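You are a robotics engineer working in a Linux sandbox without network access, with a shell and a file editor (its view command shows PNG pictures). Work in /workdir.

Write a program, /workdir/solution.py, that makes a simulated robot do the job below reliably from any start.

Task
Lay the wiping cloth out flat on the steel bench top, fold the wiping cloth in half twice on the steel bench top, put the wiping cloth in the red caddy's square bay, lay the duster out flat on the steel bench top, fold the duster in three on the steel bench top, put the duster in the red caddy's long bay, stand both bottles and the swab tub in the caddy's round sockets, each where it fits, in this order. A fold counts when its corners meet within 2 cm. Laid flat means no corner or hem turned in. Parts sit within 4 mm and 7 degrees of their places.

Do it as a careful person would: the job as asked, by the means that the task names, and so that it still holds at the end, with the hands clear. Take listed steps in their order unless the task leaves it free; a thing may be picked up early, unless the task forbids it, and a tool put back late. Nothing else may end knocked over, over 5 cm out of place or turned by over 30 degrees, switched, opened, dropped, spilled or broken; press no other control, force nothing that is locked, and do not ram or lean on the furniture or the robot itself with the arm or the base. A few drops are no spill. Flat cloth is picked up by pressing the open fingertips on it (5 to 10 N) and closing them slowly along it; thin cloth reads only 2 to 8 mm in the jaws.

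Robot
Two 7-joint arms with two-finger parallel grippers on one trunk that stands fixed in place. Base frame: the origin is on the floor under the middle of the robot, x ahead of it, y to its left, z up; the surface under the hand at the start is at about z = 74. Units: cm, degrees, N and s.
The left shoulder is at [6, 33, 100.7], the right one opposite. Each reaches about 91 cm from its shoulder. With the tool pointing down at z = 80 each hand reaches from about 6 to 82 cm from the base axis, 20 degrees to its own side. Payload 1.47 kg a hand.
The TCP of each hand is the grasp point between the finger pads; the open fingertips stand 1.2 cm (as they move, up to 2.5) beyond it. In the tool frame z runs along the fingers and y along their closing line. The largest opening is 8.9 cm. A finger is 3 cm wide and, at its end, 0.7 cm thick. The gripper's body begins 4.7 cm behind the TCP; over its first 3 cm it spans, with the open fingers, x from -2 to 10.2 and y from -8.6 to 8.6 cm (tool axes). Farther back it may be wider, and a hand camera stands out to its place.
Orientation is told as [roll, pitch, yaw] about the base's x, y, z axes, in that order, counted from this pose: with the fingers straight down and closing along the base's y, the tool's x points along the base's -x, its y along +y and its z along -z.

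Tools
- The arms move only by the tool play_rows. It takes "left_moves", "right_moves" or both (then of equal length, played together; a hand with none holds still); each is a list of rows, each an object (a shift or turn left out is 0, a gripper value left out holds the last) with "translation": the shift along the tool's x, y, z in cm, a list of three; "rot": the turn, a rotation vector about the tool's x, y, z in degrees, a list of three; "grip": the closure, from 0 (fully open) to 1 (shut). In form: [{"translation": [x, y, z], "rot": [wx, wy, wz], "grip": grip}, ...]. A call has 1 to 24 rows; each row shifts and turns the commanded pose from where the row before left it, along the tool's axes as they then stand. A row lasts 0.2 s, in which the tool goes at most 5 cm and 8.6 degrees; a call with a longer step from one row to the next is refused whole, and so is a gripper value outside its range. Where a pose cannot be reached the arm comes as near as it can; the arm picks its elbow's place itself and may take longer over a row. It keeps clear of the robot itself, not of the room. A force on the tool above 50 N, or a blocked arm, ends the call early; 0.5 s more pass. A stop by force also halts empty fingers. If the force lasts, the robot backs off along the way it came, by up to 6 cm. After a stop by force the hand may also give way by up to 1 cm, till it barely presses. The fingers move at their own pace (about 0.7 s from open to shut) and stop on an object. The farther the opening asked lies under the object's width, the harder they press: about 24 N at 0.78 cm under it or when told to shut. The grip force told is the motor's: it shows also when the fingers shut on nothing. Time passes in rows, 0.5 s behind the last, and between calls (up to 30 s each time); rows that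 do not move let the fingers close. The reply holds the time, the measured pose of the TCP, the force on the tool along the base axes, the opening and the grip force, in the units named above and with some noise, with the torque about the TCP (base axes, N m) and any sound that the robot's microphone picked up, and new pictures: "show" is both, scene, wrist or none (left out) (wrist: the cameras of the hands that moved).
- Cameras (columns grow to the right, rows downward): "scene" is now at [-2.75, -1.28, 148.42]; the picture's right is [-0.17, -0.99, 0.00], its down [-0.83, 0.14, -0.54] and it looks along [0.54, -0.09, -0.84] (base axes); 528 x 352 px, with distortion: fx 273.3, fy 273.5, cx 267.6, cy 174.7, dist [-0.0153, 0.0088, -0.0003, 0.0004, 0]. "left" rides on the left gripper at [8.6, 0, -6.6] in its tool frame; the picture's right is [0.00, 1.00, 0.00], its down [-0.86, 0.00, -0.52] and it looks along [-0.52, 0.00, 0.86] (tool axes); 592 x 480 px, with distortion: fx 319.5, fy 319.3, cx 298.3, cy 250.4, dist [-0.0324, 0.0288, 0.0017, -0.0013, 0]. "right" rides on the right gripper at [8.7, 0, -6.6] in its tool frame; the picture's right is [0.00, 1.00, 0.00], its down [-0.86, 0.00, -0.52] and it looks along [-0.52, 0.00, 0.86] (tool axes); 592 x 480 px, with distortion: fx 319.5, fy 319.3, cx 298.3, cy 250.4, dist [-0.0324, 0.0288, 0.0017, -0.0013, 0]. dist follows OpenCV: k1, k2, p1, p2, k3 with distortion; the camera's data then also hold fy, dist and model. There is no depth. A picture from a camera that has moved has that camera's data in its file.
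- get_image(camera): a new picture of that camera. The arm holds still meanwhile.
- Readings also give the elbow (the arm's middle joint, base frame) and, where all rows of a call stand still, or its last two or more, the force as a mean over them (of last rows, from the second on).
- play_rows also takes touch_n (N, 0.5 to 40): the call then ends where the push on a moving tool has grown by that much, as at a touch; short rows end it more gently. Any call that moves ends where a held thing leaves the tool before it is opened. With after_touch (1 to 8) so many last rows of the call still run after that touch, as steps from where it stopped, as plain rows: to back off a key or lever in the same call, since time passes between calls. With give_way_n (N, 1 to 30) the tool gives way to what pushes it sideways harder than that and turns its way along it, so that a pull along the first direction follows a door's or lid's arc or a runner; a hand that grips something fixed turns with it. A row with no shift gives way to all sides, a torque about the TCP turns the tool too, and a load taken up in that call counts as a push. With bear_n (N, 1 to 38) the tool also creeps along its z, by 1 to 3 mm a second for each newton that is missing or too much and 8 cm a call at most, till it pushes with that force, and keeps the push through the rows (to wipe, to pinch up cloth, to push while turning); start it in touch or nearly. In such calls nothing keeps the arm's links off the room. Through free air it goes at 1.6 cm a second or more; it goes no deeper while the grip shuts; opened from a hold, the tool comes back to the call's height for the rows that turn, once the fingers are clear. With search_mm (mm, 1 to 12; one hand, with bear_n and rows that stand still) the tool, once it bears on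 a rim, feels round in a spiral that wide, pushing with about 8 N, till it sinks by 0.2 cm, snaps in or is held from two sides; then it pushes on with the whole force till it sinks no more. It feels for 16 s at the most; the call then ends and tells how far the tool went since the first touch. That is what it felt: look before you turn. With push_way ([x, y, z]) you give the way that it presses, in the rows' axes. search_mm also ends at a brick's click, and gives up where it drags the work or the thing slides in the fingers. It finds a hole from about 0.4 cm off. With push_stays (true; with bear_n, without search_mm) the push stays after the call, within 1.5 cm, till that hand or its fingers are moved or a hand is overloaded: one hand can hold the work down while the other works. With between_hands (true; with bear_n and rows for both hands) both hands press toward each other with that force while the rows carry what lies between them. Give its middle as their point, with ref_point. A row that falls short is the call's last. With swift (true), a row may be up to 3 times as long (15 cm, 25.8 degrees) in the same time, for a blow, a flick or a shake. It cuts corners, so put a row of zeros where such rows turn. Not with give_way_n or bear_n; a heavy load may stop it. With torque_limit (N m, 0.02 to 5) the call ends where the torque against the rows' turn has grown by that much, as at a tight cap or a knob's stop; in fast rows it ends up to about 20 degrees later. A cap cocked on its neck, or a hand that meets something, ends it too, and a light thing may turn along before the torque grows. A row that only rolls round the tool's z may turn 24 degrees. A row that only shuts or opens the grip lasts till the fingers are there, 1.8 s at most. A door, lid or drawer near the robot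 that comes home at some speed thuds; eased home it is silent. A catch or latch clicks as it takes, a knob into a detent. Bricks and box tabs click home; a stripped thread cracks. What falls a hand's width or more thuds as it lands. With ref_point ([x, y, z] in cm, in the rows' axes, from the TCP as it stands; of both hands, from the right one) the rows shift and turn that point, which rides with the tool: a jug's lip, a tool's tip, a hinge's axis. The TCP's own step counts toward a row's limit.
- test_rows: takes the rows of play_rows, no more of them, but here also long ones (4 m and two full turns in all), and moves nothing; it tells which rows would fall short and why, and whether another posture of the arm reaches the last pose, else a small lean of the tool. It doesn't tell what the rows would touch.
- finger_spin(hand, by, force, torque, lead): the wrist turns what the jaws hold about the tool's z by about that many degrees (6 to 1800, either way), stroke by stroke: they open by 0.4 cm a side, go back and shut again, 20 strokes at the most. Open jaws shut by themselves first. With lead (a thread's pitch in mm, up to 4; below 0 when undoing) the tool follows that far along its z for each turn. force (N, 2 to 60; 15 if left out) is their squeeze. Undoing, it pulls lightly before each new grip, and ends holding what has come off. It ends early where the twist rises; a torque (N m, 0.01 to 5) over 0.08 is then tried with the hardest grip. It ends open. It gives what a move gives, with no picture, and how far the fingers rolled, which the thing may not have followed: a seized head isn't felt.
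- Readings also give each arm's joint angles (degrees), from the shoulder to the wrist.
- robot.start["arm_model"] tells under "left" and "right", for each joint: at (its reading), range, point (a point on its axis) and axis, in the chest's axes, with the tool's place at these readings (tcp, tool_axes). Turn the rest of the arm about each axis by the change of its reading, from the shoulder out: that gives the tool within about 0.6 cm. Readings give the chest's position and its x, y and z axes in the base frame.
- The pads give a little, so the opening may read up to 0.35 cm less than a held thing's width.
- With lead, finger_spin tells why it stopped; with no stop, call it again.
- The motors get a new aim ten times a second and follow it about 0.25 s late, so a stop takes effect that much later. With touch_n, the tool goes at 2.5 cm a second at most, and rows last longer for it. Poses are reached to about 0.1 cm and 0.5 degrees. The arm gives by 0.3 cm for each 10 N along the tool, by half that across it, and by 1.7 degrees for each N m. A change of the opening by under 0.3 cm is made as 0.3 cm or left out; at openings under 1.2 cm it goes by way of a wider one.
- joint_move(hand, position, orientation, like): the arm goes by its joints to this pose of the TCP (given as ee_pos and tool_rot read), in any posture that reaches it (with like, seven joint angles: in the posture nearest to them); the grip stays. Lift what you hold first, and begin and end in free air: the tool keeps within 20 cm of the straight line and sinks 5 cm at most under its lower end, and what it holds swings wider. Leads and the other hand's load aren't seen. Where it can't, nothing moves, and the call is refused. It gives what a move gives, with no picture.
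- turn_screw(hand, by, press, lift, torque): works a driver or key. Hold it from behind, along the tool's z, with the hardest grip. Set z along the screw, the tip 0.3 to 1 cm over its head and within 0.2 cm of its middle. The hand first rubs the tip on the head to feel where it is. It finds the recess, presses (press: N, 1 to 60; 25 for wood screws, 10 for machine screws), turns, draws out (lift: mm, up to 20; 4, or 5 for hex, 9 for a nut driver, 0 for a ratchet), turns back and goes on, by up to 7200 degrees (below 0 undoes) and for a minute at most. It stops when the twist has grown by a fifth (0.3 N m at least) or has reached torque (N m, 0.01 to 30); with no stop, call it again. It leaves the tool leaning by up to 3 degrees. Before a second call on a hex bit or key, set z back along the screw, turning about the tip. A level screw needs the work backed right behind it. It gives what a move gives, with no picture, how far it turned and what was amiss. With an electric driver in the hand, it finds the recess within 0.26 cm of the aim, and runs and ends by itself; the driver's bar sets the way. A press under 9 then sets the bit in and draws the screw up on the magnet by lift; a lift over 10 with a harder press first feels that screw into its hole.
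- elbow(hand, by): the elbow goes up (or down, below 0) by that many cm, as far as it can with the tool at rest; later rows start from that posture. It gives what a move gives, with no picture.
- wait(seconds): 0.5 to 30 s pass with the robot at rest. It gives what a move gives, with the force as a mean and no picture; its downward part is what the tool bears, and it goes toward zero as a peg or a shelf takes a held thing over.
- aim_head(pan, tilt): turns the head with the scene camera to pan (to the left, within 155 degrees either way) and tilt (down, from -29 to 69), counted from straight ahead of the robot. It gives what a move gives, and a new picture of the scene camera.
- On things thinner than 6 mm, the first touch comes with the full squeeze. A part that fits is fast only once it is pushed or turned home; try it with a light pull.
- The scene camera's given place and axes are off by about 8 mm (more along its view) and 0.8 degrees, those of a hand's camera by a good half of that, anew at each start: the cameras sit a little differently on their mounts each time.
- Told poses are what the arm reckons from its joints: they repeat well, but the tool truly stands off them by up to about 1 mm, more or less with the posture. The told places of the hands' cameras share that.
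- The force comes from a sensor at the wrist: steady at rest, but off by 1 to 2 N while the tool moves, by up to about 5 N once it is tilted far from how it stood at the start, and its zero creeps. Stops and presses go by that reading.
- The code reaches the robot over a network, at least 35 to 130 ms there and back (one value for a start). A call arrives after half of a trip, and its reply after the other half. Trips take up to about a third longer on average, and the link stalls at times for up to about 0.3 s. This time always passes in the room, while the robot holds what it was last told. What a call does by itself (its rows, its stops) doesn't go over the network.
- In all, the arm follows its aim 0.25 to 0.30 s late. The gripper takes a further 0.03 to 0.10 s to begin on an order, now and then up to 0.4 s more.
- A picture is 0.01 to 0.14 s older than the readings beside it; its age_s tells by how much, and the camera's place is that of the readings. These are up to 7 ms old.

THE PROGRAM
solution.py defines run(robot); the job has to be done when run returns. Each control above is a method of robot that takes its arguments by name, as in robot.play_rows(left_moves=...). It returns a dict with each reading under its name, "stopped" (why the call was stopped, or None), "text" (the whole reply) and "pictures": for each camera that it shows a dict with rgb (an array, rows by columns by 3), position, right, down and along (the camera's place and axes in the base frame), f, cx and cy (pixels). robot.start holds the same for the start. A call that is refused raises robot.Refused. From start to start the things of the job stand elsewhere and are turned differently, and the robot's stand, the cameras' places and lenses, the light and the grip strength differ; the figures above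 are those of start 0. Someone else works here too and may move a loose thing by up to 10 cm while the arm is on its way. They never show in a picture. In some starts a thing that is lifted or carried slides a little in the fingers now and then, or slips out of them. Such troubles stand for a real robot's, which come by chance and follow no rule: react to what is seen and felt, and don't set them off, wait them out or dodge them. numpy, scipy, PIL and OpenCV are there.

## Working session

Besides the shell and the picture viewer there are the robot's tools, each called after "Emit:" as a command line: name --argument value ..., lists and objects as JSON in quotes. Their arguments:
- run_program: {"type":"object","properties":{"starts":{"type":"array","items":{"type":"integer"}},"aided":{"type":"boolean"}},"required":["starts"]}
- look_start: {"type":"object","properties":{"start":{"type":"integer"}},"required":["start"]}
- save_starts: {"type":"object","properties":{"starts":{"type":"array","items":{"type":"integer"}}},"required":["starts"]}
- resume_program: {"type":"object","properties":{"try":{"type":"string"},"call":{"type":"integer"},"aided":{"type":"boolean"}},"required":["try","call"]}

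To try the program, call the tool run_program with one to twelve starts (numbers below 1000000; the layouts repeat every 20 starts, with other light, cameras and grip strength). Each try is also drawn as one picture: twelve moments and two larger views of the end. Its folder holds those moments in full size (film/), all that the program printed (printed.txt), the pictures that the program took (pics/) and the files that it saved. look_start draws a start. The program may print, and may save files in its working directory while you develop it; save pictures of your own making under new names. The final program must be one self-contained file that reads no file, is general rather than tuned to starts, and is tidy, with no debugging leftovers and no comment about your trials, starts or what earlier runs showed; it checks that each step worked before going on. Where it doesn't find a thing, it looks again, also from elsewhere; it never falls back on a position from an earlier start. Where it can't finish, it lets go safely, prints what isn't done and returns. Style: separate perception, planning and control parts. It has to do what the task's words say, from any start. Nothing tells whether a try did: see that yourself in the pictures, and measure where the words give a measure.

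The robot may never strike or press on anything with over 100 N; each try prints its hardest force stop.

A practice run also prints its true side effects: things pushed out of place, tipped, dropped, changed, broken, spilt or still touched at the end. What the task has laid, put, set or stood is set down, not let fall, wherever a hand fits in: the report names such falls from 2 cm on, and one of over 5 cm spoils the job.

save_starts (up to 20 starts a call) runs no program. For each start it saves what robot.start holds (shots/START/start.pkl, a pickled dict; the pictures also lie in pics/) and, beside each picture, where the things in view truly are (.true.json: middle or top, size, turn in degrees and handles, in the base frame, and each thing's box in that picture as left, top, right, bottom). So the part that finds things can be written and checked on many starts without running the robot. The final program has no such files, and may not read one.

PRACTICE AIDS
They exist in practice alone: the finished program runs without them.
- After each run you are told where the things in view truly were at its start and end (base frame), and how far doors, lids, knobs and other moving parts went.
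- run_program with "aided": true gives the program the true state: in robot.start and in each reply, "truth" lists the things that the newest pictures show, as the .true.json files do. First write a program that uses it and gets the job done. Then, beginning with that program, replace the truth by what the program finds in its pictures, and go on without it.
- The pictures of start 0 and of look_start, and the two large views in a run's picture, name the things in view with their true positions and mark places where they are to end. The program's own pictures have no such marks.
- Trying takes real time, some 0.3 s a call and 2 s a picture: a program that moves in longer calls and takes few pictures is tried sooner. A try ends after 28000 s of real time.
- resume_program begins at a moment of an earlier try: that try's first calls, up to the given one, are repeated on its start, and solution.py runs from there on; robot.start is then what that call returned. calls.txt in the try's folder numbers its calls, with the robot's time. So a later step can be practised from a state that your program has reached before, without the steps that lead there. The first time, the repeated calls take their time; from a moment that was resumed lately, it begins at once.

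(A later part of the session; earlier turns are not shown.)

```bash
cd /workdir && wc -l src/*.py && cat src/g_clothplan.py
```

```text
    64 src/a_head.py
   122 src/b_view.py
   153 src/c_caddy.py
   189 src/d_cloth.py
   166 src/e_round.py
   146 src/f_plan.py
   361 src/g_clothplan.py
   122 src/g_roundplan.py
   287 src/h_arms.py
   105 src/i_place.py
   409 src/j_cloth.py
   142 src/k_round.py
    36 src/l_job.py
  2302 total


@dataclass(frozen=True)
class Nip:
    """A way to pinch cloth: how far inside of its outline, how wide, how hard, how far the hand goes inward
    as it shuts, and by how much it leans so that the outer finger is the lower one."""
    inset: float
    gap: float
    force: float
    shift: float = 0.0
    tilt: float = 0.0


@dataclass(frozen=True)
class Cloth:
    """A square cloth, its size when folded and by how much its outline may then be off, the most that a single
    pinched ridge reads in the jaws, and the nip that takes the folded cloth by an edge."""
    name: str
    colour: str
    side: float
    folded: tuple
    tolerance: float
    ridge: float
    lip: Nip
    bay: Bay


WIPING_CLOTH = Cloth("wiping cloth", "blue", 29.7, (14.85, 14.85), 2.2, 0.8, Nip(1.0, 4.0, 8.0, 2.0, 6.0), SQUARE_BAY)
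DUSTER = Cloth("duster", "yellow", 26.9, (26.9, 9.0), 2.8, 1.3, Nip(0.6, 3.4, 7.0, tilt=6.0), LONG_BAY)
HEM_TURN = ((2.9, None), (2.5, None), (2.25, None), (2.1, -1), (1.95, 6), (1.8, 13), (1.5, 18), (1.1, 16), (0.7, 10),
            (0.3, 4), (0, 0))
HEM_NIPS = (Nip(0.6, 3.4, 7.0, tilt=3.0), Nip(0.5, 3.6, 10.0, tilt=3.5), Nip(0.7, 3.4, 7.0, tilt=2.5))
TIP_NIPS = (Nip(1.4, 4.0, 8.0, 0.7), Nip(1.8, 5.0, 10.0, 0.7), Nip(2.2, 5.6, 13.0, 0.7))
RIDGE_NIPS = (Nip(2.5, 4.5, 8.0), Nip(3.2, 4.5, 10.0), Nip(2.8, 5.2, 12.0))
TENT_NIPS = (Nip(2.2, 4.5, 12.0), Nip(2.0, 4.6, 16.0), Nip(2.4, 4.8, 20.0))
TENT_HEIGHT, TENT_SLOPE = 7.5, 21.0
LAY_HEADING = 20.0
CRIMP_MARGIN = 0.9


def work_centre(bench, caddy):
    """A free place on the bench top where the hands reach all corners of a cloth."""
    y = max(caddy.corners()[:, 1].max() + 25, 3.0)
    near_corner = np.array([0.0, y]) + 19.6 * toward(LAY_HEADING + 135) - SHOULDERS["left"][:2]
    clear_of_shoulder = math.sqrt(max((NEAREST + 0.5) ** 2 - near_corner[1] ** 2, 0)) - near_corner[0]
    return np.array([max(bench.near + 22, 44.0, clear_of_shoulder), y])


def unevenness(patch, cloth):
    """By how many cm a cloth is off lying flat; large where it isn't open."""
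    quad = fit_quad(patch)
    if quad is None or patch.area < 0.6 * cloth.side ** 2:
        return 10.0
    lacking = cloth.side - hem_lengths(patch, quad).min()
    return max(quad.dents.max(), 0.7 * (cloth.side - quad.sides.min()), quad.waviness, 0.4 * quad.skew,
               min(2 * (lacking - 1.15), 0.7 * lacking))


def lies_open(patch, cloth, flipped):
    """Whether a cloth is open enough for smoothing. After a flip its faults lie on top, so they may be greater."""
    return unevenness(patch, cloth) < (9 if flipped else 6) and (flipped or patch.area > 0.74 * cloth.side ** 2)


def fold_error(quad, length, width):
    """By how many cm a folded cloth is off a rectangle of the size that it should have."""
    if quad is None:
        return 10.0
    sides = np.roll(quad.sides, int(quad.sides[0] + quad.sides[2] < quad.sides[1] + quad.sides[3]))
    over = sides - [length, width, length, width]
    return max(1.2 * over.max(), -0.8 * over.min(), 0.8 * quad.dents.max(), 1.2 * quad.waviness, 0.7 * quad.skew)


def pinch_poses(hand, spot, direction, gap):
    """The poses in reach that pinch at a spot along a direction with both fingertips level."""
    yaw = closing_yaw(hand, spot, direction)
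    poses = [Pose(at(spot, TABLE), yaw + half, lean * toward(yaw), gap)
             for half in (0, -180, 180) for lean in (0, 6, -6, 12, -12, 20, -20)]
    return [pose for pose in poses if wrist_strain(hand, pose) < 163 and in_reach(hand, pose.moved(up=9))]


def easiest_grips(choices, later=lambda hand, pose: pose):
    """One pose a hand from its choices, or None. `later` tells how the hand will stand at the end."""
    def effort(hand, pose):
        strain = wrist_strain(hand, later(hand, pose))
        most = max(strain, wrist_strain(hand, pose))
        return most + 8 * apart(pose.lean, 0) + 150 * (most > 155) + 1e4 * (strain > 164)

    options = [dict(zip(choices, poses)) for poses in itertools.product(*choices.values())]
    for effort_sum, k in sorted((sum(effort(*item) for item in poses.items()), k) for k, poses in enumerate(options)):
        if effort_sum < 1e4 and (len(choices) == 1 or hands_room(options[k]) > 1.6):
            return options[k]
    return None


def by_side(first, second, place=lambda thing: thing):
    """Two things, each for the hand on its side."""
    return dict(zip(HANDS, sorted((first, second), key=lambda thing: -place(thing)[1])))


@dataclass
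class Spread:
    """Two grips with the ways from them into the cloth, the hands' turns in the air and the way they then draw.

    With `flip` the cloth comes to lie on its other face, so that what was tucked under shows on top."""
    nip: Nip
    inward: dict
    grips: dict
    turns: dict
    way: np.ndarray
    flip: bool

    def outward(self, poses):
        """The ways in which the pinched tips point when the hands stand like this."""
        return {hand: toward(heading(-self.inward[hand]) + pose.yaw - self.grips[hand].yaw) for hand, pose in poses.items()}


def rim_between(patch, a, b):
    steps = abs(a.index - b.index)
    return min(steps, len(patch.outline) - steps) * OUTLINE_STEP


def spread_choices(patch, quad, cloth):
    """Pairs of tips with how much they promise to open the cloth."""
    if quad is not None and patch.area > 0.72 * cloth.side ** 2:
        tips = quad_tips(patch, quad)
        return [(a.quality * b.quality * math.exp(-abs(cloth.side - side) / 3), a, b)
                for a, b, side in zip(tips, tips[1:] + tips[:1], quad.sides)]
    choices = []
    for a, b in itertools.combinations(find_tips(patch), 2):
        span = apart(a.place, b.place) / cloth.side
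        hem = abs(rim_between(patch, a, b) / cloth.side - 1) < 0.25
        fit = 0.5 if span > 1.04 else (1.0 if hem else 0.7) * min(1.0, 0.35 + span)
        choices.append(((0.1 + a.quality) * (0.1 + b.quality) * fit, a, b))
    return choices


def ranked_pairs(patch, quad, cloth, released):
    """Pairs of tips, best first. Taking the cloth again where it was just released gains little."""
    def worth(promise, a, b):
        again = sum(any(apart(tip.place, place) < 6 for place in released) for tip in (a, b))
        squarely = abs(unit(a.place - b.place) @ toward(LAY_HEADING + 90))
        return promise * (0.75 + 0.25 * squarely) * (1.0, 0.9, 0.15)[again]

    return sorted(((worth(*choice), *choice[1:]) for choice in spread_choices(patch, quad, cloth)),
                  key=lambda choice: -choice[0])


def plan_spread(patch, a, b, centre, nip, flip):
    """How to spread a cloth by these two tips, or None where the hands can't take both."""
    tips = by_side(a, b, lambda tip: tip.place)
    spots = {hand: tip.place + nip.inset * tip.inward for hand, tip in tips.items()}
    line = unit(spots["left"] - spots["right"])
    if apart(*spots.values()) < 11.5 or line[1] < 0.2:
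        return None
    ahead = toward(LAY_HEADING) * np.sign((patch.middle - a.place) @ across(line) + 1e-6)
    swing = LAY_HEADING + 90 - heading(line)
    out = {"left": toward(LAY_HEADING + 90), "right": toward(LAY_HEADING - 90)}
    turns = {hand: swing + wrap(heading(out[hand] * (-0.4 if flip else 1) + ahead) - heading(-tip.inward) - swing)
             for hand, tip in tips.items()}
    grips = easiest_grips({hand: pinch_poses(hand, spots[hand], tip.inward, nip.gap) for hand, tip in tips.items()},
                          lambda hand, pose: Pose(at(centre + 12 * out[hand], TABLE), pose.yaw + turns[hand]))
    inward = {hand: tip.inward for hand, tip in tips.items()}
    return Spread(nip, inward, grips, turns, -ahead if flip else ahead, flip) if grips else None


@dataclass
class Stroke:
    """Where a smoothing stroke for a corner begins, which way it goes and how far the hand opens for it.

    A stroke that crimps halts on the corner's tip and bends the cloth behind it against its curl."""
    corner: np.ndarray
    start: np.ndarray
    way: np.ndarray
    gap: float
    need: float
    crimps: bool = False


def times_at(corner, strokes):
    return sum(apart(corner, stroke.corner) < 6 for stroke in strokes)


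def owes_crimp(corner, done):
    return not times_at(corner, [stroke for stroke in done if stroke.crimps])


def corner_strokes(patch, quad, cloth, done, curled):
    """A stroke for each corner: out along the diagonal, or across a hem that is turned in there."""
    short = np.maximum(cloth.side - quad.sides, 0)
    along = [unit(quad.corners[(k + 1) % 4] - quad.corners[k]) for k in range(4)]

    def turned_in(k):
        band = [quad.corners[k] + s * along[k] + depth * across(along[k])
                for s in np.arange(2, quad.sides[k] - 2) for depth in np.arange(0.9, 5.0, 0.2)]
        return (short[k - 1] + short[(k + 1) % 4]) * (0.03 + patch.roughness(band))

    hem = max(range(4), key=turned_in)
    widths = {hem: (short[hem - 1], along[hem]), (hem + 1) % 4: (short[(hem + 1) % 4], -along[hem])}
    strokes = []
    for k, (corner, dent) in enumerate(zip(quad.corners, quad.dents)):
        width, inward = widths.get(k, (0.0, None))
        if width > 1.7:
            way = unit(-across(along[hem]) - 0.25 * inward)
            strokes.append(Stroke(corner, corner + 2.0 * inward - np.clip(width + 2.7, 6, 9) * way, way, 8.6, width ** 2))
        else:
            way, inset = unit(corner - quad.middle), float(np.clip(2 * dent + 2.2, 6.0, 9.0))
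            owed = curled and owes_crimp(corner, done)
            need = dent ** 2 + 0.25 * min(max(short[k], short[k - 1]), 1.7) ** 2 + 0.6 * owed
            crimps = dent < 2.2 and (owed or dent > 0.8 and times_at(corner, done) > 0)
            strokes.append(Stroke(corner, corner - inset * way, way, min(inset + 1.0, 8.6), need, crimps))
    return strokes


def plan_smoothing(patch, cloth, done, curled):
    """Strokes and poses for the two neighbouring corners that need it most, or None.

    Corners that have been stroked before count for less; corners that are known to be `curled` up are owed a crimp."""
    def need(stroke):
        return stroke.need / (1 + times_at(stroke.corner, done)) ** 2

    strokes = corner_strokes(patch, fit_quad(patch), cloth, done, curled)
    for pair in sorted(zip(strokes, strokes[1:] + strokes[:1]), key=lambda pair: -sum(map(need, pair))):
        pair = by_side(*pair, lambda stroke: stroke.start)
        poses = easiest_grips({hand: pinch_poses(hand, stroke.start, stroke.way, 1.0) for hand, stroke in pair.items()})
        if poses:
            return pair, poses
    return None


def drawing_path(end, way, hang, drag, floor=TABLE):
    """Points along which cloth that hangs `hang` below the fingertips is laid down and drawn `drag` further."""
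    start = end - way * (hang + drag)
    return [at(start, floor + hang + 1.5), at(start + way * (drag + 1.5), floor + hang - 2.5),
            at(end - way * 2.0, floor + 1.6), at(end, floor + 0.8)]


def edge_poses(hand, spot, out, nip):
    """The poses that straddle an edge of a cloth at a spot, with the outer finger the lower one."""
    return [pose.but(lean=pose.lean - nip.tilt * out) for pose in pinch_poses(hand, spot - nip.inset * out, out, nip.gap)]


def hem_turning(pressed, out, nip):
    """Poses in which the inner fingertip stays put while the outer one closes in and rises, turning a hem up."""
    def inner_tip(pose, gap):
        inward = pose.axes[:, 1] * -np.sign(pose.axes[:2, 1] @ out)
        return pose.tip - fingers_short(gap) * pose.axes[:, 2] + inward * gap / 2

    tilts = [-nip.tilt * (nip.gap + 0.7) / (gap + 0.7) if tilt is None else tilt for gap, tilt in HEM_TURN]
    poses = [pressed.but(gap=gap, lean=pressed.lean + (nip.tilt + tilt) * out) for (gap, _), tilt in zip(HEM_TURN, tilts)]
    return [pose.but(tip=pose.tip + inner_tip(pressed, nip.gap) - inner_tip(pose, max(pose.gap, 0.3))) for pose in poses]


def fold_line(quad, share, way):
    """The line across a quad at a share of its sides that run nearest to `way`.

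    Returns its two ends, the way that those sides truly run, and their length."""
    options = []
    for k in range(4):
        a, b, c, d = np.roll(quad.corners, k, 0)
        options.append((a + share * (d - a), b + share * (c - b), unit(d - a + c - b), (apart(a, d) + apart(b, c)) / 2))
    return max(options, key=lambda option: option[2] @ way)


def hem_grips(first, second, out, nip):
    """Two grips that straddle a hem some way from its ends, or None."""
    line = unit(second - first)
    spots = by_side(first + 4.0 * line, second - 4.0 * line)
    return easiest_grips({hand: edge_poses(hand, spot, out, nip) for hand, spot in spots.items()})


def flap_path(held, way, radius):
    """Poses that carry a hem over in an arc. The hands lean at the end, so that the hem isn't bent there."""
    hinge = np.mean([pose.xy for pose in held.values()], axis=0) + radius * way
    path = []
    for angle in (150, 125, 105, 90, 75, 60, 45, 30, 15, 0):
        along, up = radius * toward(angle)
        along = along if angle < 90 else 0.85 * along
        poses = carried(held, at(hinge + along * way, TABLE + up + np.interp(angle, [0, 90], [1.3, 0.6])))
        path.append({hand: pose.but(lean=pose.lean - np.interp(angle, [15, 105], [30, 0]) * way) for hand, pose in poses.items()})
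    return path


def line_grips(first, second, nip):
    """Two grips on a fold line that close across it, or None."""
    line = unit(second - first)
    spots = by_side(first + nip.inset * line, second - nip.inset * line)
    return easiest_grips({hand: pinch_poses(hand, spot, across(line), nip.gap) for hand, spot in spots.items()})


def astride_ridge(grips, right, slope, depth):
    """The left hand astride of a ridge that slopes down from where the right hand holds it."""
    line, angle = unit(grips["left"].xy - grips["right"].xy), math.radians(slope)
    reach = apart(grips["left"].xy, grips["right"].xy) - 0.4
    along, down = reach * math.cos(angle) - depth * math.sin(angle), reach * math.sin(angle) + depth * math.cos(angle)
    return Pose(right.moved(along * line, up=1.2 - down).tip, grips["left"].yaw, grips["left"].lean - slope * line)


def carried(held, middle, swing=0.0):
    """Hands moved as one, so that the point between their tips is at `middle`, and turned about it."""
    centre = np.mean([pose.tip for pose in held.values()], axis=0)
    turn = Rotation.from_euler("z", swing, degrees=True).as_matrix()
    return {hand: Pose(middle + turn @ (pose.tip - centre), pose.yaw + swing, turn[:2, :2] @ pose.lean)
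            for hand, pose in held.items()}


def plan_stow(quad, cloth, caddy):
    """Grips on the near edge of a folded cloth, the way out over that edge, the length that hangs from them
    and how far they are off the edge's middle.

    A wide edge is taken by both hands if they can. A narrow one is taken by the right hand, beside the fold that
    ties the lowest layer to the others."""
    nip, target, way = cloth.lip, caddy.place(cloth.bay.middle), toward(caddy.turn + 180)
    first, second, out, length = fold_line(quad, 1.0, toward(LAY_HEADING + (180 if cloth.folded[1] > 13 else -90)))
    line, edge = unit(second - first), (first + second) / 2
    ends = by_side(first + 2.3 * line, second - 2.3 * line)
    holds = [ends, {"right": edge}] if cloth.folded[1] > 13 else [{"right": edge}]
    hang, swing = length - nip.inset - nip.gap / 2, wrap(heading(way) - heading(out))

    def there(hand, pose, along=0.0, up=0.0):
        side = (pose.xy - edge) @ across(out)
        return Pose(at(target + along * way + side * across(way), TABLE + up), pose.yaw + swing,
                    apart(pose.lean, 0) * toward(heading(pose.lean) + swing))

    def reaching(hand, poses, slack):
        highest = [there(hand, pose, -length / 2, hang + 4) for pose in poses]
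        lacking = [apart(within_reach(hand, pose).lean, pose.lean) for pose in highest]
        return [pose for pose, lean in zip(poses, lacking) if lean <= min(lacking) + slack]

    for spots, slack in itertools.product(holds, (3, 7, 13, 50)):
        grips = easiest_grips({hand: reaching(hand, edge_poses(hand, spot, out, nip), slack) for hand, spot in spots.items()}, there)
        if grips:
            return grips, out, hang, (np.mean(list(spots.values()), axis=0) - edge) @ across(out)
    raise Setback(f"the folded {cloth.name} is out of reach")


def path_into_bay(caddy, cloth, hang):
    """Points along which a hanging cloth is let down behind the far wall of its bay and then drawn in over it."""
    middle, way = caddy.place(cloth.bay.middle), toward(caddy.turn + 180)
    behind, dip = (2.8, 1.6) if cloth.bay is LONG_BAY else (1.4, 0.3)
    start = at(middle - way * (cloth.bay.half[0] + behind), RIM + hang - dip)
    run = at(middle + way * (hang - cloth.folded[0] / 2 + 0.3), CADDY_FLOOR + 1.0) - start
    return [start + [0, 0, dip + 3.0]] + [start + run * [along, along, down] for along, down in
                                          ((0, 0), (0.24, 0.07), (0.5, 0.3), (0.76, 0.68), (0.92, 0.96), (1, 1))]


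def peeling_stroke(patch):
    """For a cloth that lies folded corner to corner: a place on the upper corner and a shift that bares the lower one."""
    size, corners = cv2.minEnclosingTriangle(patch.outline.astype(np.float32)[:, None])
    apex, a, b = max((np.roll(corners[:, 0], k, 0) for k in range(3)), key=lambda three: apart(three[1], three[2]))
    if patch.area < 0.8 * size:
        return None
    inward = unit((a + b) / 2 - apex)
    tip = patch.outline[np.argmin(patch.outline @ inward)]
    return tip + 3.0 * inward, 9.0 * inward


def spot_between_walls(patch, caddy):
    """A place on a cloth that lies in or on the caddy, with none of its walls under it."""
    places = patch.inner_places(2.0)[::7]
    room = np.max([caddy.gap(places)] + [-caddy.beyond(bay, places).max(1) for bay in (SQUARE_BAY, LONG_BAY)], axis=0)
    return places[np.argmax(np.minimum(room, 4.5) + 0.1 * patch.grid.read(patch.inside, places))]
```

```bash
cd /workdir && cat src/j_cloth.py
```

```text
class ClothWork:
    """Flattens, folds and stows one cloth."""

    def __init__(self, arms, place, cloth):
        self.arms, self.place, self.cloth = arms, place, cloth
        self.whereabouts = self.doubted = None
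        self.released, self.misses, self.peeled = [], 0, False

    def put_away(self):
        """Lay the cloth flat, fold it and put it in its bay; begin anew where a fold doesn't hold."""
        for _ in range(5):
            with contextlib.suppress(Setback):
                return self.stow(self.fold(*self.lay_flat()))
        raise Trouble(f"the {self.cloth.name} doesn't stay folded")

    def fold(self, patch, quad):
        raise NotImplementedError

    def take_edge(self, grips, out):
        raise NotImplementedError

    def see(self, height=50.0):
        """The whole cloth, seen from above."""
        arms, place = self.arms, self.place
        for attempt in range(6):
            if self.whereabouts is None:
                patch = find_patch(arms.look("scene"), self.cloth.colour, place.bench, 1.0)
                self.whereabouts = (place.centre, place.caddy.middle)[attempt % 2] if patch is None else patch.middle
            hand, other = HANDS if self.whereabouts[1] > place.centre[1] - 20 else HANDS[::-1]
            yaw = (270, 180, 180, 120)[2 * (hand == "right") + attempt // 2 % 2]
            arms.travel({hand: view_pose(hand, self.whereabouts, yaw, height), other: place.rest(other)})
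            patch = find_patch(arms.look(hand), self.cloth.colour, place.bench, 0.2 if hand == "left" else 0.9)
            self.whereabouts = None if patch is None else patch.box()[0]
            if patch is not None and patch.whole:
                return patch
            height = min(height + 5, 55)
        raise Trouble(f"the {self.cloth.name} is not in view")

    def see_from_right(self, patch):
        """The cloth as the right hand sees it from the other side, where a raised corner can't pass for a flat one."""
        arms = self.arms
        arms.travel({"left": self.place.rest("left"), "right": view_pose("right", patch.middle, 90, 50.0)})
        other = find_patch(arms.look("right"), self.cloth.colour, self.place.bench)
        return other if other is not None and other.whole else patch

    def approach(self, grips, patch):
        """Bring the hands over their grips. Tells whether the cloth still lies as it was seen."""
        waiting = {hand: self.place.rest(hand) for hand in HANDS if hand not in grips}
        self.arms.travel({**waiting, **{hand: pose.raised_to(TABLE + 9) for hand, pose in grips.items()}})
        hand = next(iter(grips))
        seen_twice = self.doubted is not None and apart(self.doubted, patch.middle) < 0.8
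        unmoved = seen_twice or lies_as_seen(patch, self.arms.look(hand), self.cloth.colour, grips[hand].xy)
        self.doubted = None if unmoved else patch.middle
        return unmoved

    def carry(self, waypoints, **options):
        """Move with the cloth. Where that fails or a hand loses it, lay it down and give the step up."""
        hands = list(waypoints[0])
        stopped = "the cloth slipped" if not self.arms.hold_cloth(hands) else self.arms.follow(waypoints, **options)
        if stopped or not self.arms.hold_cloth(hands):
            self.put_down(hands)
            raise Setback(f"the {self.cloth.name} had to be put down: {stopped or 'it slipped'}")

    def put_down(self, hands):
        """Lay whatever these hands still hold on the free bench top."""
        arms, centre = self.arms, self.place.centre
        holding = [hand for hand in hands if arms.hold_cloth([hand])]
        self.whereabouts, self.released = None, []
        if len(holding) == 1 and arms.pose(holding[0]).tip[2] > TABLE + 6:
            hand = holding[0]
            other = HANDS[hand == "left"]
            arms.follow([{other: self.place.rest(other).but(yaw=arms.pose(other).yaw)}])
            way, yaw = toward(180), arms.pose(hand).yaw
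            path = drawing_path(centre + 11 * way, way, self.cloth.side, 2.0)
            arms.follow([{hand: Pose(point, yaw)} for point in [at(arms.pose(hand).xy, path[0][2])] + path], step=3)
        elif holding:
            arms.follow([carried(arms.poses(holding), at(centre, arms.pose(holding[0]).tip[2])),
                         carried(arms.poses(holding), at(centre + [8, 0], TABLE + 1.0))] if len(holding) == 2 else
                        [{holding[0]: arms.pose(holding[0]).moved(up=-0.1)}], step=3)
        if holding:
            arms.let_go(holding, 5.0)

    def move_aside(self):
        """Slide the cloth off the free part of the bench top."""
        bench, centre = self.place.bench, self.place.centre
        for _ in range(5):
            patch = self.see(42.0)
            if np.hypot(*(patch.outline - centre).T).min() > 26:
                return
            self.slide_to(patch, np.array([bench.near + 36, bench.left - 14]))
        raise Trouble(f"the {self.cloth.name} can't be moved out of the way")

    def slide_to(self, patch, spot):
        """Push the cloth to a spot by the part of it that goes first."""
        shift = spot - patch.middle
        shift *= min(1.0, 28 / apart(shift, 0))
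        inner = patch.inner_places(2.5)
        lead = inner[np.argmax((inner - patch.middle) @ unit(shift) - 0.5 * np.abs((inner - patch.middle) @ across(unit(shift))))]
        self.whereabouts = patch.middle + shift * self.push(patch, lead, shift, 4.0)

    def push(self, patch, spot, shift, force):
        """Press on a spot of the cloth and push it along as far as a hand reaches. Returns the share that was done."""
        for share, hand in itertools.product((1.0, 0.7, 0.45, 0.25), HANDS):
            grips = easiest_grips({hand: [pose for pose in pinch_poses(hand, spot, shift, 1.5)
                                          if in_reach(hand, pose.moved(share * shift, up=3))]})
            if grips:
                if not self.approach(grips, patch):
                    return 0.0
                self.arms.slide(hand, grips[hand], share * shift, force)
                return share
        raise Trouble(f"the {self.cloth.name} is out of reach")

    def lay_flat(self):
        """Spread and smooth the cloth until it lies flat. Returns its patch and quad.

        What smoothing doesn't mend is tucked under; the cloth is then turned over, which brings that to the top."""
        cloth, flips, flipped, stale, widest = self.cloth, 0, False, 0, 0.0
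        for attempt in range(20):
            patch, tucked = self.see(), False
            if self.place.caddy.gap(patch.outline).min() < 0.5:
                self.fetch(patch)
                continue
            if lies_open(patch, cloth, flipped):
                patch, off = self.smooth_out(patch, curled=flips > 0)
                tucked = off > 1.05 + 0.4 * (flips > 0) + 0.02 * attempt
                if not tucked and apart(patch.middle, self.place.centre) < 12:
                    return patch, fit_quad(patch)
            stale = 0 if patch.area > 1.08 * widest else stale + 1
            widest, flipped = max(widest, patch.area), False
            doubled = 0.38 < patch.area / cloth.side ** 2 < 0.56 and not self.peeled and peeling_stroke(patch)
            self.peeled = bool(doubled)
            if doubled:
                self.push(patch, *doubled, 2.5)
            elif stale > 3 and patch.area < 0.6 * cloth.side ** 2:
                self.shake_loose(patch, attempt)
                stale, widest = 0, 0.0
            else:
                with contextlib.suppress(Setback):
                    flipped = self.open_further(patch, flip=tucked) and tucked
                    flips += flipped
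        raise Trouble(f"the {cloth.name} doesn't lie flat")

    def smooth_out(self, patch, curled):
        """Stroke the corners of the open cloth for as long as that helps. Returns its patch and how uneven it stays."""
        cloth, done, last = self.cloth, [], math.inf
        for rounds in itertools.count():
            judged, tolerance, off = patch, 0.62 + 0.08 * rounds, unevenness(patch, cloth)
            owed = curled and off < 10 and any(owes_crimp(corner, done) for corner in fit_quad(patch).corners)
            if off < tolerance and not owed:
                judged = max(patch, self.see_from_right(patch), key=lambda seen: unevenness(seen, cloth))
                off = unevenness(judged, cloth)
            gaining = rounds < 2 + curled or (rounds < 6 and off < max(last - 0.25, 1.3))
            plan = gaining and (owed or tolerance <= off < 10) and plan_smoothing(judged, cloth, done, curled)
            if not plan:
                return patch, off
            strokes, poses = plan
            if self.approach(poses, judged):
                self.arms.smooth(poses, strokes)
                done += strokes.values()
            patch, last = self.see(), off

    def open_further(self, patch, flip):
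        """Spread the cloth by its best pair of tips, or else bring it where it has some. Tells whether it was spread."""
        centre, pairs = self.place.centre, ranked_pairs(patch, fit_quad(patch), self.cloth, self.released)
        astray = apart(patch.middle, centre) > 10
        for worth, a, b in pairs:
            if worth < (0.7 if astray else 0.0) * pairs[0][0] or astray and patch.area < 0.28 * self.cloth.side ** 2:
                break
            plan = plan_spread(patch, a, b, centre, TIP_NIPS[self.misses % len(TIP_NIPS)], flip)
            if plan:
                return self.approach(plan.grips, patch) and self.spread(plan)
        if astray:
            self.slide_to(patch, centre)
        else:
            self.shake_loose(patch, 0)
        return False

    def spread(self, plan):
        """Pinch two tips, let the cloth hang between them and draw it out over the bench. Tells whether that was done."""
        arms, centre, side = self.arms, self.place.centre, self.cloth.side
        if not arms.pinch(plan.grips, plan.nip.force, slack=0.8,
                          shifts={hand: inward * plan.nip.shift for hand, inward in plan.inward.items()}):
            arms.unpinch_tips(plan.outward(arms.poses()))
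            self.misses += 1
            return False
        self.misses, self.whereabouts = 0, centre
        held, line = arms.poses(), toward(LAY_HEADING + 90)
        swing = wrap(heading(line) - heading(held["left"].xy - held["right"].xy))
        span = np.clip(apart(held["left"].xy, held["right"].xy) - 0.8, 10.5, side - 3)
        yaws = {hand: pose.yaw + swing for hand, pose in held.items()}
        self.carry([{hand: pose.moved(up=14) for hand, pose in held.items()},
                    carried(held, at(centre, TABLE + 19), swing / 2),
                    side_by_side(at(centre, TABLE + 20), line, span, yaws)], step=2.6)
        span = arms.tauten(side - 4.2)
        for share in (1.0, 0.6, 0.3, 0.0):
            yaws = {hand: pose.yaw + swing + share * (plan.turns[hand] - swing) for hand, pose in held.items()}
            if hands_room(side_by_side(at(centre, TABLE), line, span, yaws)) > 1.5:
                break
        self.draw_out(lambda middle: side_by_side(middle, line, span, yaws), plan.way, side - 1.5)
        if plan.flip:
            arms.sweep_free(HANDS, 4.5 * plan.way)
        else:
            arms.unpinch_tips(plan.outward(arms.poses()))
        return True

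    def draw_out(self, hands_at, way, hang):
        """Lay the hanging cloth down. Its foot meets the bench slowly and at a low angle, so that it trails."""
        centre = self.place.centre
        for drag in (8.0, 6.0, 4.0, 2.0, 0.0):
            path = [hands_at(point) for point in drawing_path(centre + way * (hang / 2 - 1.5), way, hang, drag)]
            if all(apart(pose.xy, SHOULDERS[hand][:2]) < 83 for hand, pose in path[0].items()):
                break
        self.carry([hands_at(at(centre, TABLE + hang + 1.5)), *path[:1] * 5], step=2.4)
        self.carry(path[1:2], step=0.8)
        self.carry(path[2:], step=2.0)
        self.released, self.whereabouts = [pose.xy for pose in self.arms.poses().values()], centre

    def shake_loose(self, patch, choice):
        """Lift the top layer alone near a tip, so that folds fall out, and lay the cloth down again."""
        tips = find_tips(patch)
        for tip in tips[choice % max(len(tips), 1):] + tips:
            grips = easiest_grips({"left": pinch_poses("left", tip.place + 4.0 * tip.inward, tip.inward, 4.0)})
            if grips:
                if self.approach(grips, patch):
                    if self.arms.pinch(grips, 7.0, TABLE + 0.5):
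                        self.arms.rise(["left"], 28.0)
                    self.put_down(["left"])
                return
        self.slide_to(patch, self.place.centre + [1, 0])

    def fetch(self, patch):
        """Take the cloth out of or off the caddy and lay it on the free bench top."""
        arms, caddy = self.arms, self.place.caddy
        grips = easiest_grips({"right": pinch_poses("right", spot_between_walls(patch, caddy), toward(caddy.turn), 4.5)})
        if grips is None:
            raise Trouble(f"the {self.cloth.name} is out of reach")
        arms.travel({"left": self.place.rest("left"), "right": grips["right"].raised_to(RIM + 4)})
        if arms.pinch(grips, 9.0, arms.feel_down("right", TABLE + 0.3)) and arms.opening("right") < 2.5:
            arms.rise(["right"], self.cloth.side + 3)
            self.put_down(["right"])
        else:
            arms.let_go(["right"], 5.0)

    def take_by_line(self, patch, quad, share, way, nips, take):
        """Take hold of a ridge along a fold line with both hands.

        Returns the line's middle, the way across it, the cloth's length that way and the width of the pinch."""
        for nip in nips:
            first, second, way, length = fold_line(quad, share, way)
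            grips = line_grips(first, second, nip)
            if grips is None:
                raise Setback(f"the fold line of the {self.cloth.name} is out of reach")
            if self.approach(grips, patch) and take(grips, nip):
                return (first + second) / 2, way, length, nip.gap
            patch = self.see()
            quad = fit_quad(patch)
            if quad is None:
                break
        raise Setback(f"the {self.cloth.name} can't be taken along its fold line")

    def pinch_ridge(self, grips, nip):
        """Pinch a single layer with both hands, or else smooth it out again. Tells whether they hold it."""
        arms, thickest = self.arms, self.cloth.ridge if nip is RIDGE_NIPS[0] else 2.0
        if arms.pinch(grips, nip.force, TABLE + 0.25) and max(map(arms.opening, HANDS)) < thickest:
            return True
        arms.unpinch(HANDS, nip.gap + 1.0, nip.force)
        return False

    def see_folded(self, length, width):
        """The cloth and its quad, if it lies folded to this size."""
        patch = self.see(44.0)
        quad = fit_quad(patch)
        if fold_error(quad, length, width) > self.cloth.tolerance:
            raise Setback(f"the corners of the {self.cloth.name} don't meet")
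        return patch, quad

    def stow(self, patch):
        """Put the folded cloth in its bay."""
        place, bay = self.place, self.cloth.bay
        for _ in range(5):
            if place.caddy_has_moved():
                place.look_at_caddy()
            if place.caddy.gap(patch.outline).min() > 0.5:
                with contextlib.suppress(Setback):
                    self.lay_in_bay(patch)
            elif place.caddy.beyond(bay, patch.outline).max() < 2.5:
                self.nudge_into_bay(patch)
            else:
                break
            patch = self.see_folded(*self.cloth.folded)[0]
            if self.is_in_bay(patch):
                return
        raise Setback(f"the {self.cloth.name} doesn't lie in the {bay.name}")

    def is_in_bay(self, patch):
        return self.place.caddy.beyond(self.cloth.bay, patch.outline).max() < 0.4

    def lay_in_bay(self, patch):
        """Take the folded cloth by its near edge, let it hang and lay it into its bay."""
        arms, place = self.arms, self.place
        grips, out, hang, offset = plan_stow(fit_quad(patch), self.cloth, place.caddy)
        if not self.approach(grips, patch):
            return
        if not self.take_edge(grips, out):
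            return arms.let_go(list(grips), 3.0)
        held, way = arms.poses(grips), toward(place.caddy.turn + 180)
        middle, swing = np.mean([pose.xy for pose in held.values()], axis=0), wrap(heading(way) - heading(out))
        path = [point + at(offset * across(way), 0) for point in path_into_bay(place.caddy, self.cloth, hang)]
        self.carry([carried(held, at(middle - 0.3 * hang * out, TABLE + 0.6 * hang)),
                    carried(held, at(middle - 0.7 * hang * out, path[0][2]))], step=1.5)
        self.carry([carried(held, path[0], swing)], step=2.0, turn=4)
        self.whereabouts = place.caddy.place(self.cloth.bay.middle)
        if place.caddy_has_moved():
            path, self.whereabouts = drawing_path(place.centre + way * hang / 2, way, hang, 4.0, TABLE + 0.3), place.centre
        self.carry([carried(held, point, swing) for point in path[:1] * 4 + path[1:]], step=1.2)
        arms.let_go(list(grips), 3.0)

    def nudge_into_bay(self, patch):
        """Push a cloth that rests on a wall of its bay toward the bay's middle."""
        caddy, middle = self.place.caddy, patch.box()[0]
        shift = caddy.place(self.cloth.bay.middle) - middle
        grips = easiest_grips({"right": pinch_poses("right", middle + unit(shift), toward(caddy.turn), 1.5)})
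        if grips and self.approach(grips, patch):
            self.arms.slide("right", grips["right"], shift, top=CADDY_FLOOR + 1.0)


class WipingClothWork(ClothWork):

    def fold(self, patch, quad):
        side, first, second = self.cloth.side, toward(LAY_HEADING - 90), toward(LAY_HEADING + 167)
        self.halve(first, 0.0, *self.take_by_line(patch, quad, 0.5, first, RIDGE_NIPS, self.pinch_ridge))
        patch, quad = self.see_folded(side, side / 2)
        self.halve(second, 0.3, *self.take_by_line(patch, quad, 0.5, second, TENT_NIPS, self.squeeze_ridge))
        return self.see_folded(*self.cloth.folded)[0]

    def take_edge(self, grips, out):
        nip = self.cloth.lip
        return self.arms.pinch(grips, nip.force, TABLE + 0.7, dict.fromkeys(grips, -nip.shift * out))

    def squeeze_ridge(self, grips, nip):
        """Take both layers of the halved cloth. Tells whether the hands hold them.

        The right hand pinches them where the fold joins them and lifts them into a tent, whose ridge the left hand takes."""
        arms = self.arms
        arms.pinch({"right": grips["right"]}, nip.force, TABLE + 0.5)
        if not 0.27 < arms.opening("right") < 0.8:
            arms.unpinch(["right"], nip.gap + 1.0, nip.force)
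            return False
        right = arms.pose("right").raised_to(TABLE + TENT_HEIGHT)
        left = astride_ridge(grips, right, TENT_SLOPE, 2.0)
        arms.move({"left": left.moved(2.5 * unit(left.xy - right.xy), up=6.5).but(gap=5.5)})
        self.carry([{"right": right}], step=0.8)
        for depth in (2.0, 3.0):
            arms.move({"left": astride_ridge(grips, right, TENT_SLOPE, depth).but(gap=5.5)}, step=2.0)
            if arms.squeeze("left") > 0.32:
                break
        self.carry([{"left": astride_ridge(grips, right, 0.0, depth), "right": right}], step=1.0)
        return True

    def halve(self, way, thicker, middle, now, length, gap):
        """Lift the cloth by its middle line, so that the halves hang together, and lay them down toward `way`."""
        swing = wrap(heading(way) - heading(now))
        swing, way = (swing, way) if abs(swing) > 8 else (0.0, now)
        held, hang = self.arms.poses(), (length - gap) / 2
        level = {hand: pose.raised_to(TABLE) for hand, pose in held.items()}
        start = self.place.centre - way * (hang / 2 + 6.5 - gap / 4)
        path = [(held, 0, hang + 2.8)] * 6 + [(held, 0.5, hang + 1.4), (held, 6.0, hang - 1.2),
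                                              (level, hang + 4.5, 1.5 + thicker), (level, hang + 6.5, 0.8 + thicker)]
        self.carry([carried(held, at(middle, TABLE + hang + 2.8))], step=1.6)
        self.carry([carried(held, at(start, TABLE + hang + 2.8), swing)], step=1.5, turn=3)
        self.carry([carried(hands, at(start + way * along, TABLE + z), swing) for hands, along, z in path], step=1.0)
        self.arms.let_go(HANDS, 3.5)
        self.whereabouts = self.place.centre


class DusterWork(ClothWork):

    def fold(self, patch, quad):
        """Fold the near third over and the far third over that, like a letter."""
        side = self.cloth.side
        self.fold_flap(patch, quad, toward(LAY_HEADING + 180), 2 / 3, 0.7)
        self.fold_flap(*self.see_folded(side, side * 2 / 3), toward(LAY_HEADING), 1.0, 0.3)
        return self.see_folded(*self.cloth.folded)[0]

    def fold_flap(self, patch, quad, out, share, short):
        """Take the hem that faces `out` and lay it down a little short of a share of the cloth's length."""
        arms = self.arms
        for nip in HEM_NIPS * 2:
            first, second, out, length = fold_line(quad, 1.0, out)
            grips = hem_grips(first, second, out, nip)
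            if grips is None:
                break
            if self.approach(grips, patch):
                if arms.lift_hem(grips, out, nip) and min(map(arms.opening, HANDS)) > 0.13:
                    pinned = nip.inset + nip.gap / 2
                    self.carry(flap_path(arms.poses(), -out, (share * length - short) / 2 - pinned), step=1.1, turn=5)
                    self.whereabouts = quad.middle - out * share * length / 4
                    return arms.sweep_free(HANDS, -3.0 * out)
                arms.let_go(HANDS, 3.0)
            patch = self.see()
            quad = fit_quad(patch)
            if quad is None:
                break
        raise Setback(f"the hem of the {self.cloth.name} can't be taken")

    def take_edge(self, grips, out):
        return self.arms.lift_hem(grips, out, self.cloth.lip, TABLE + 0.5) and self.arms.opening("right") > 0.225
```

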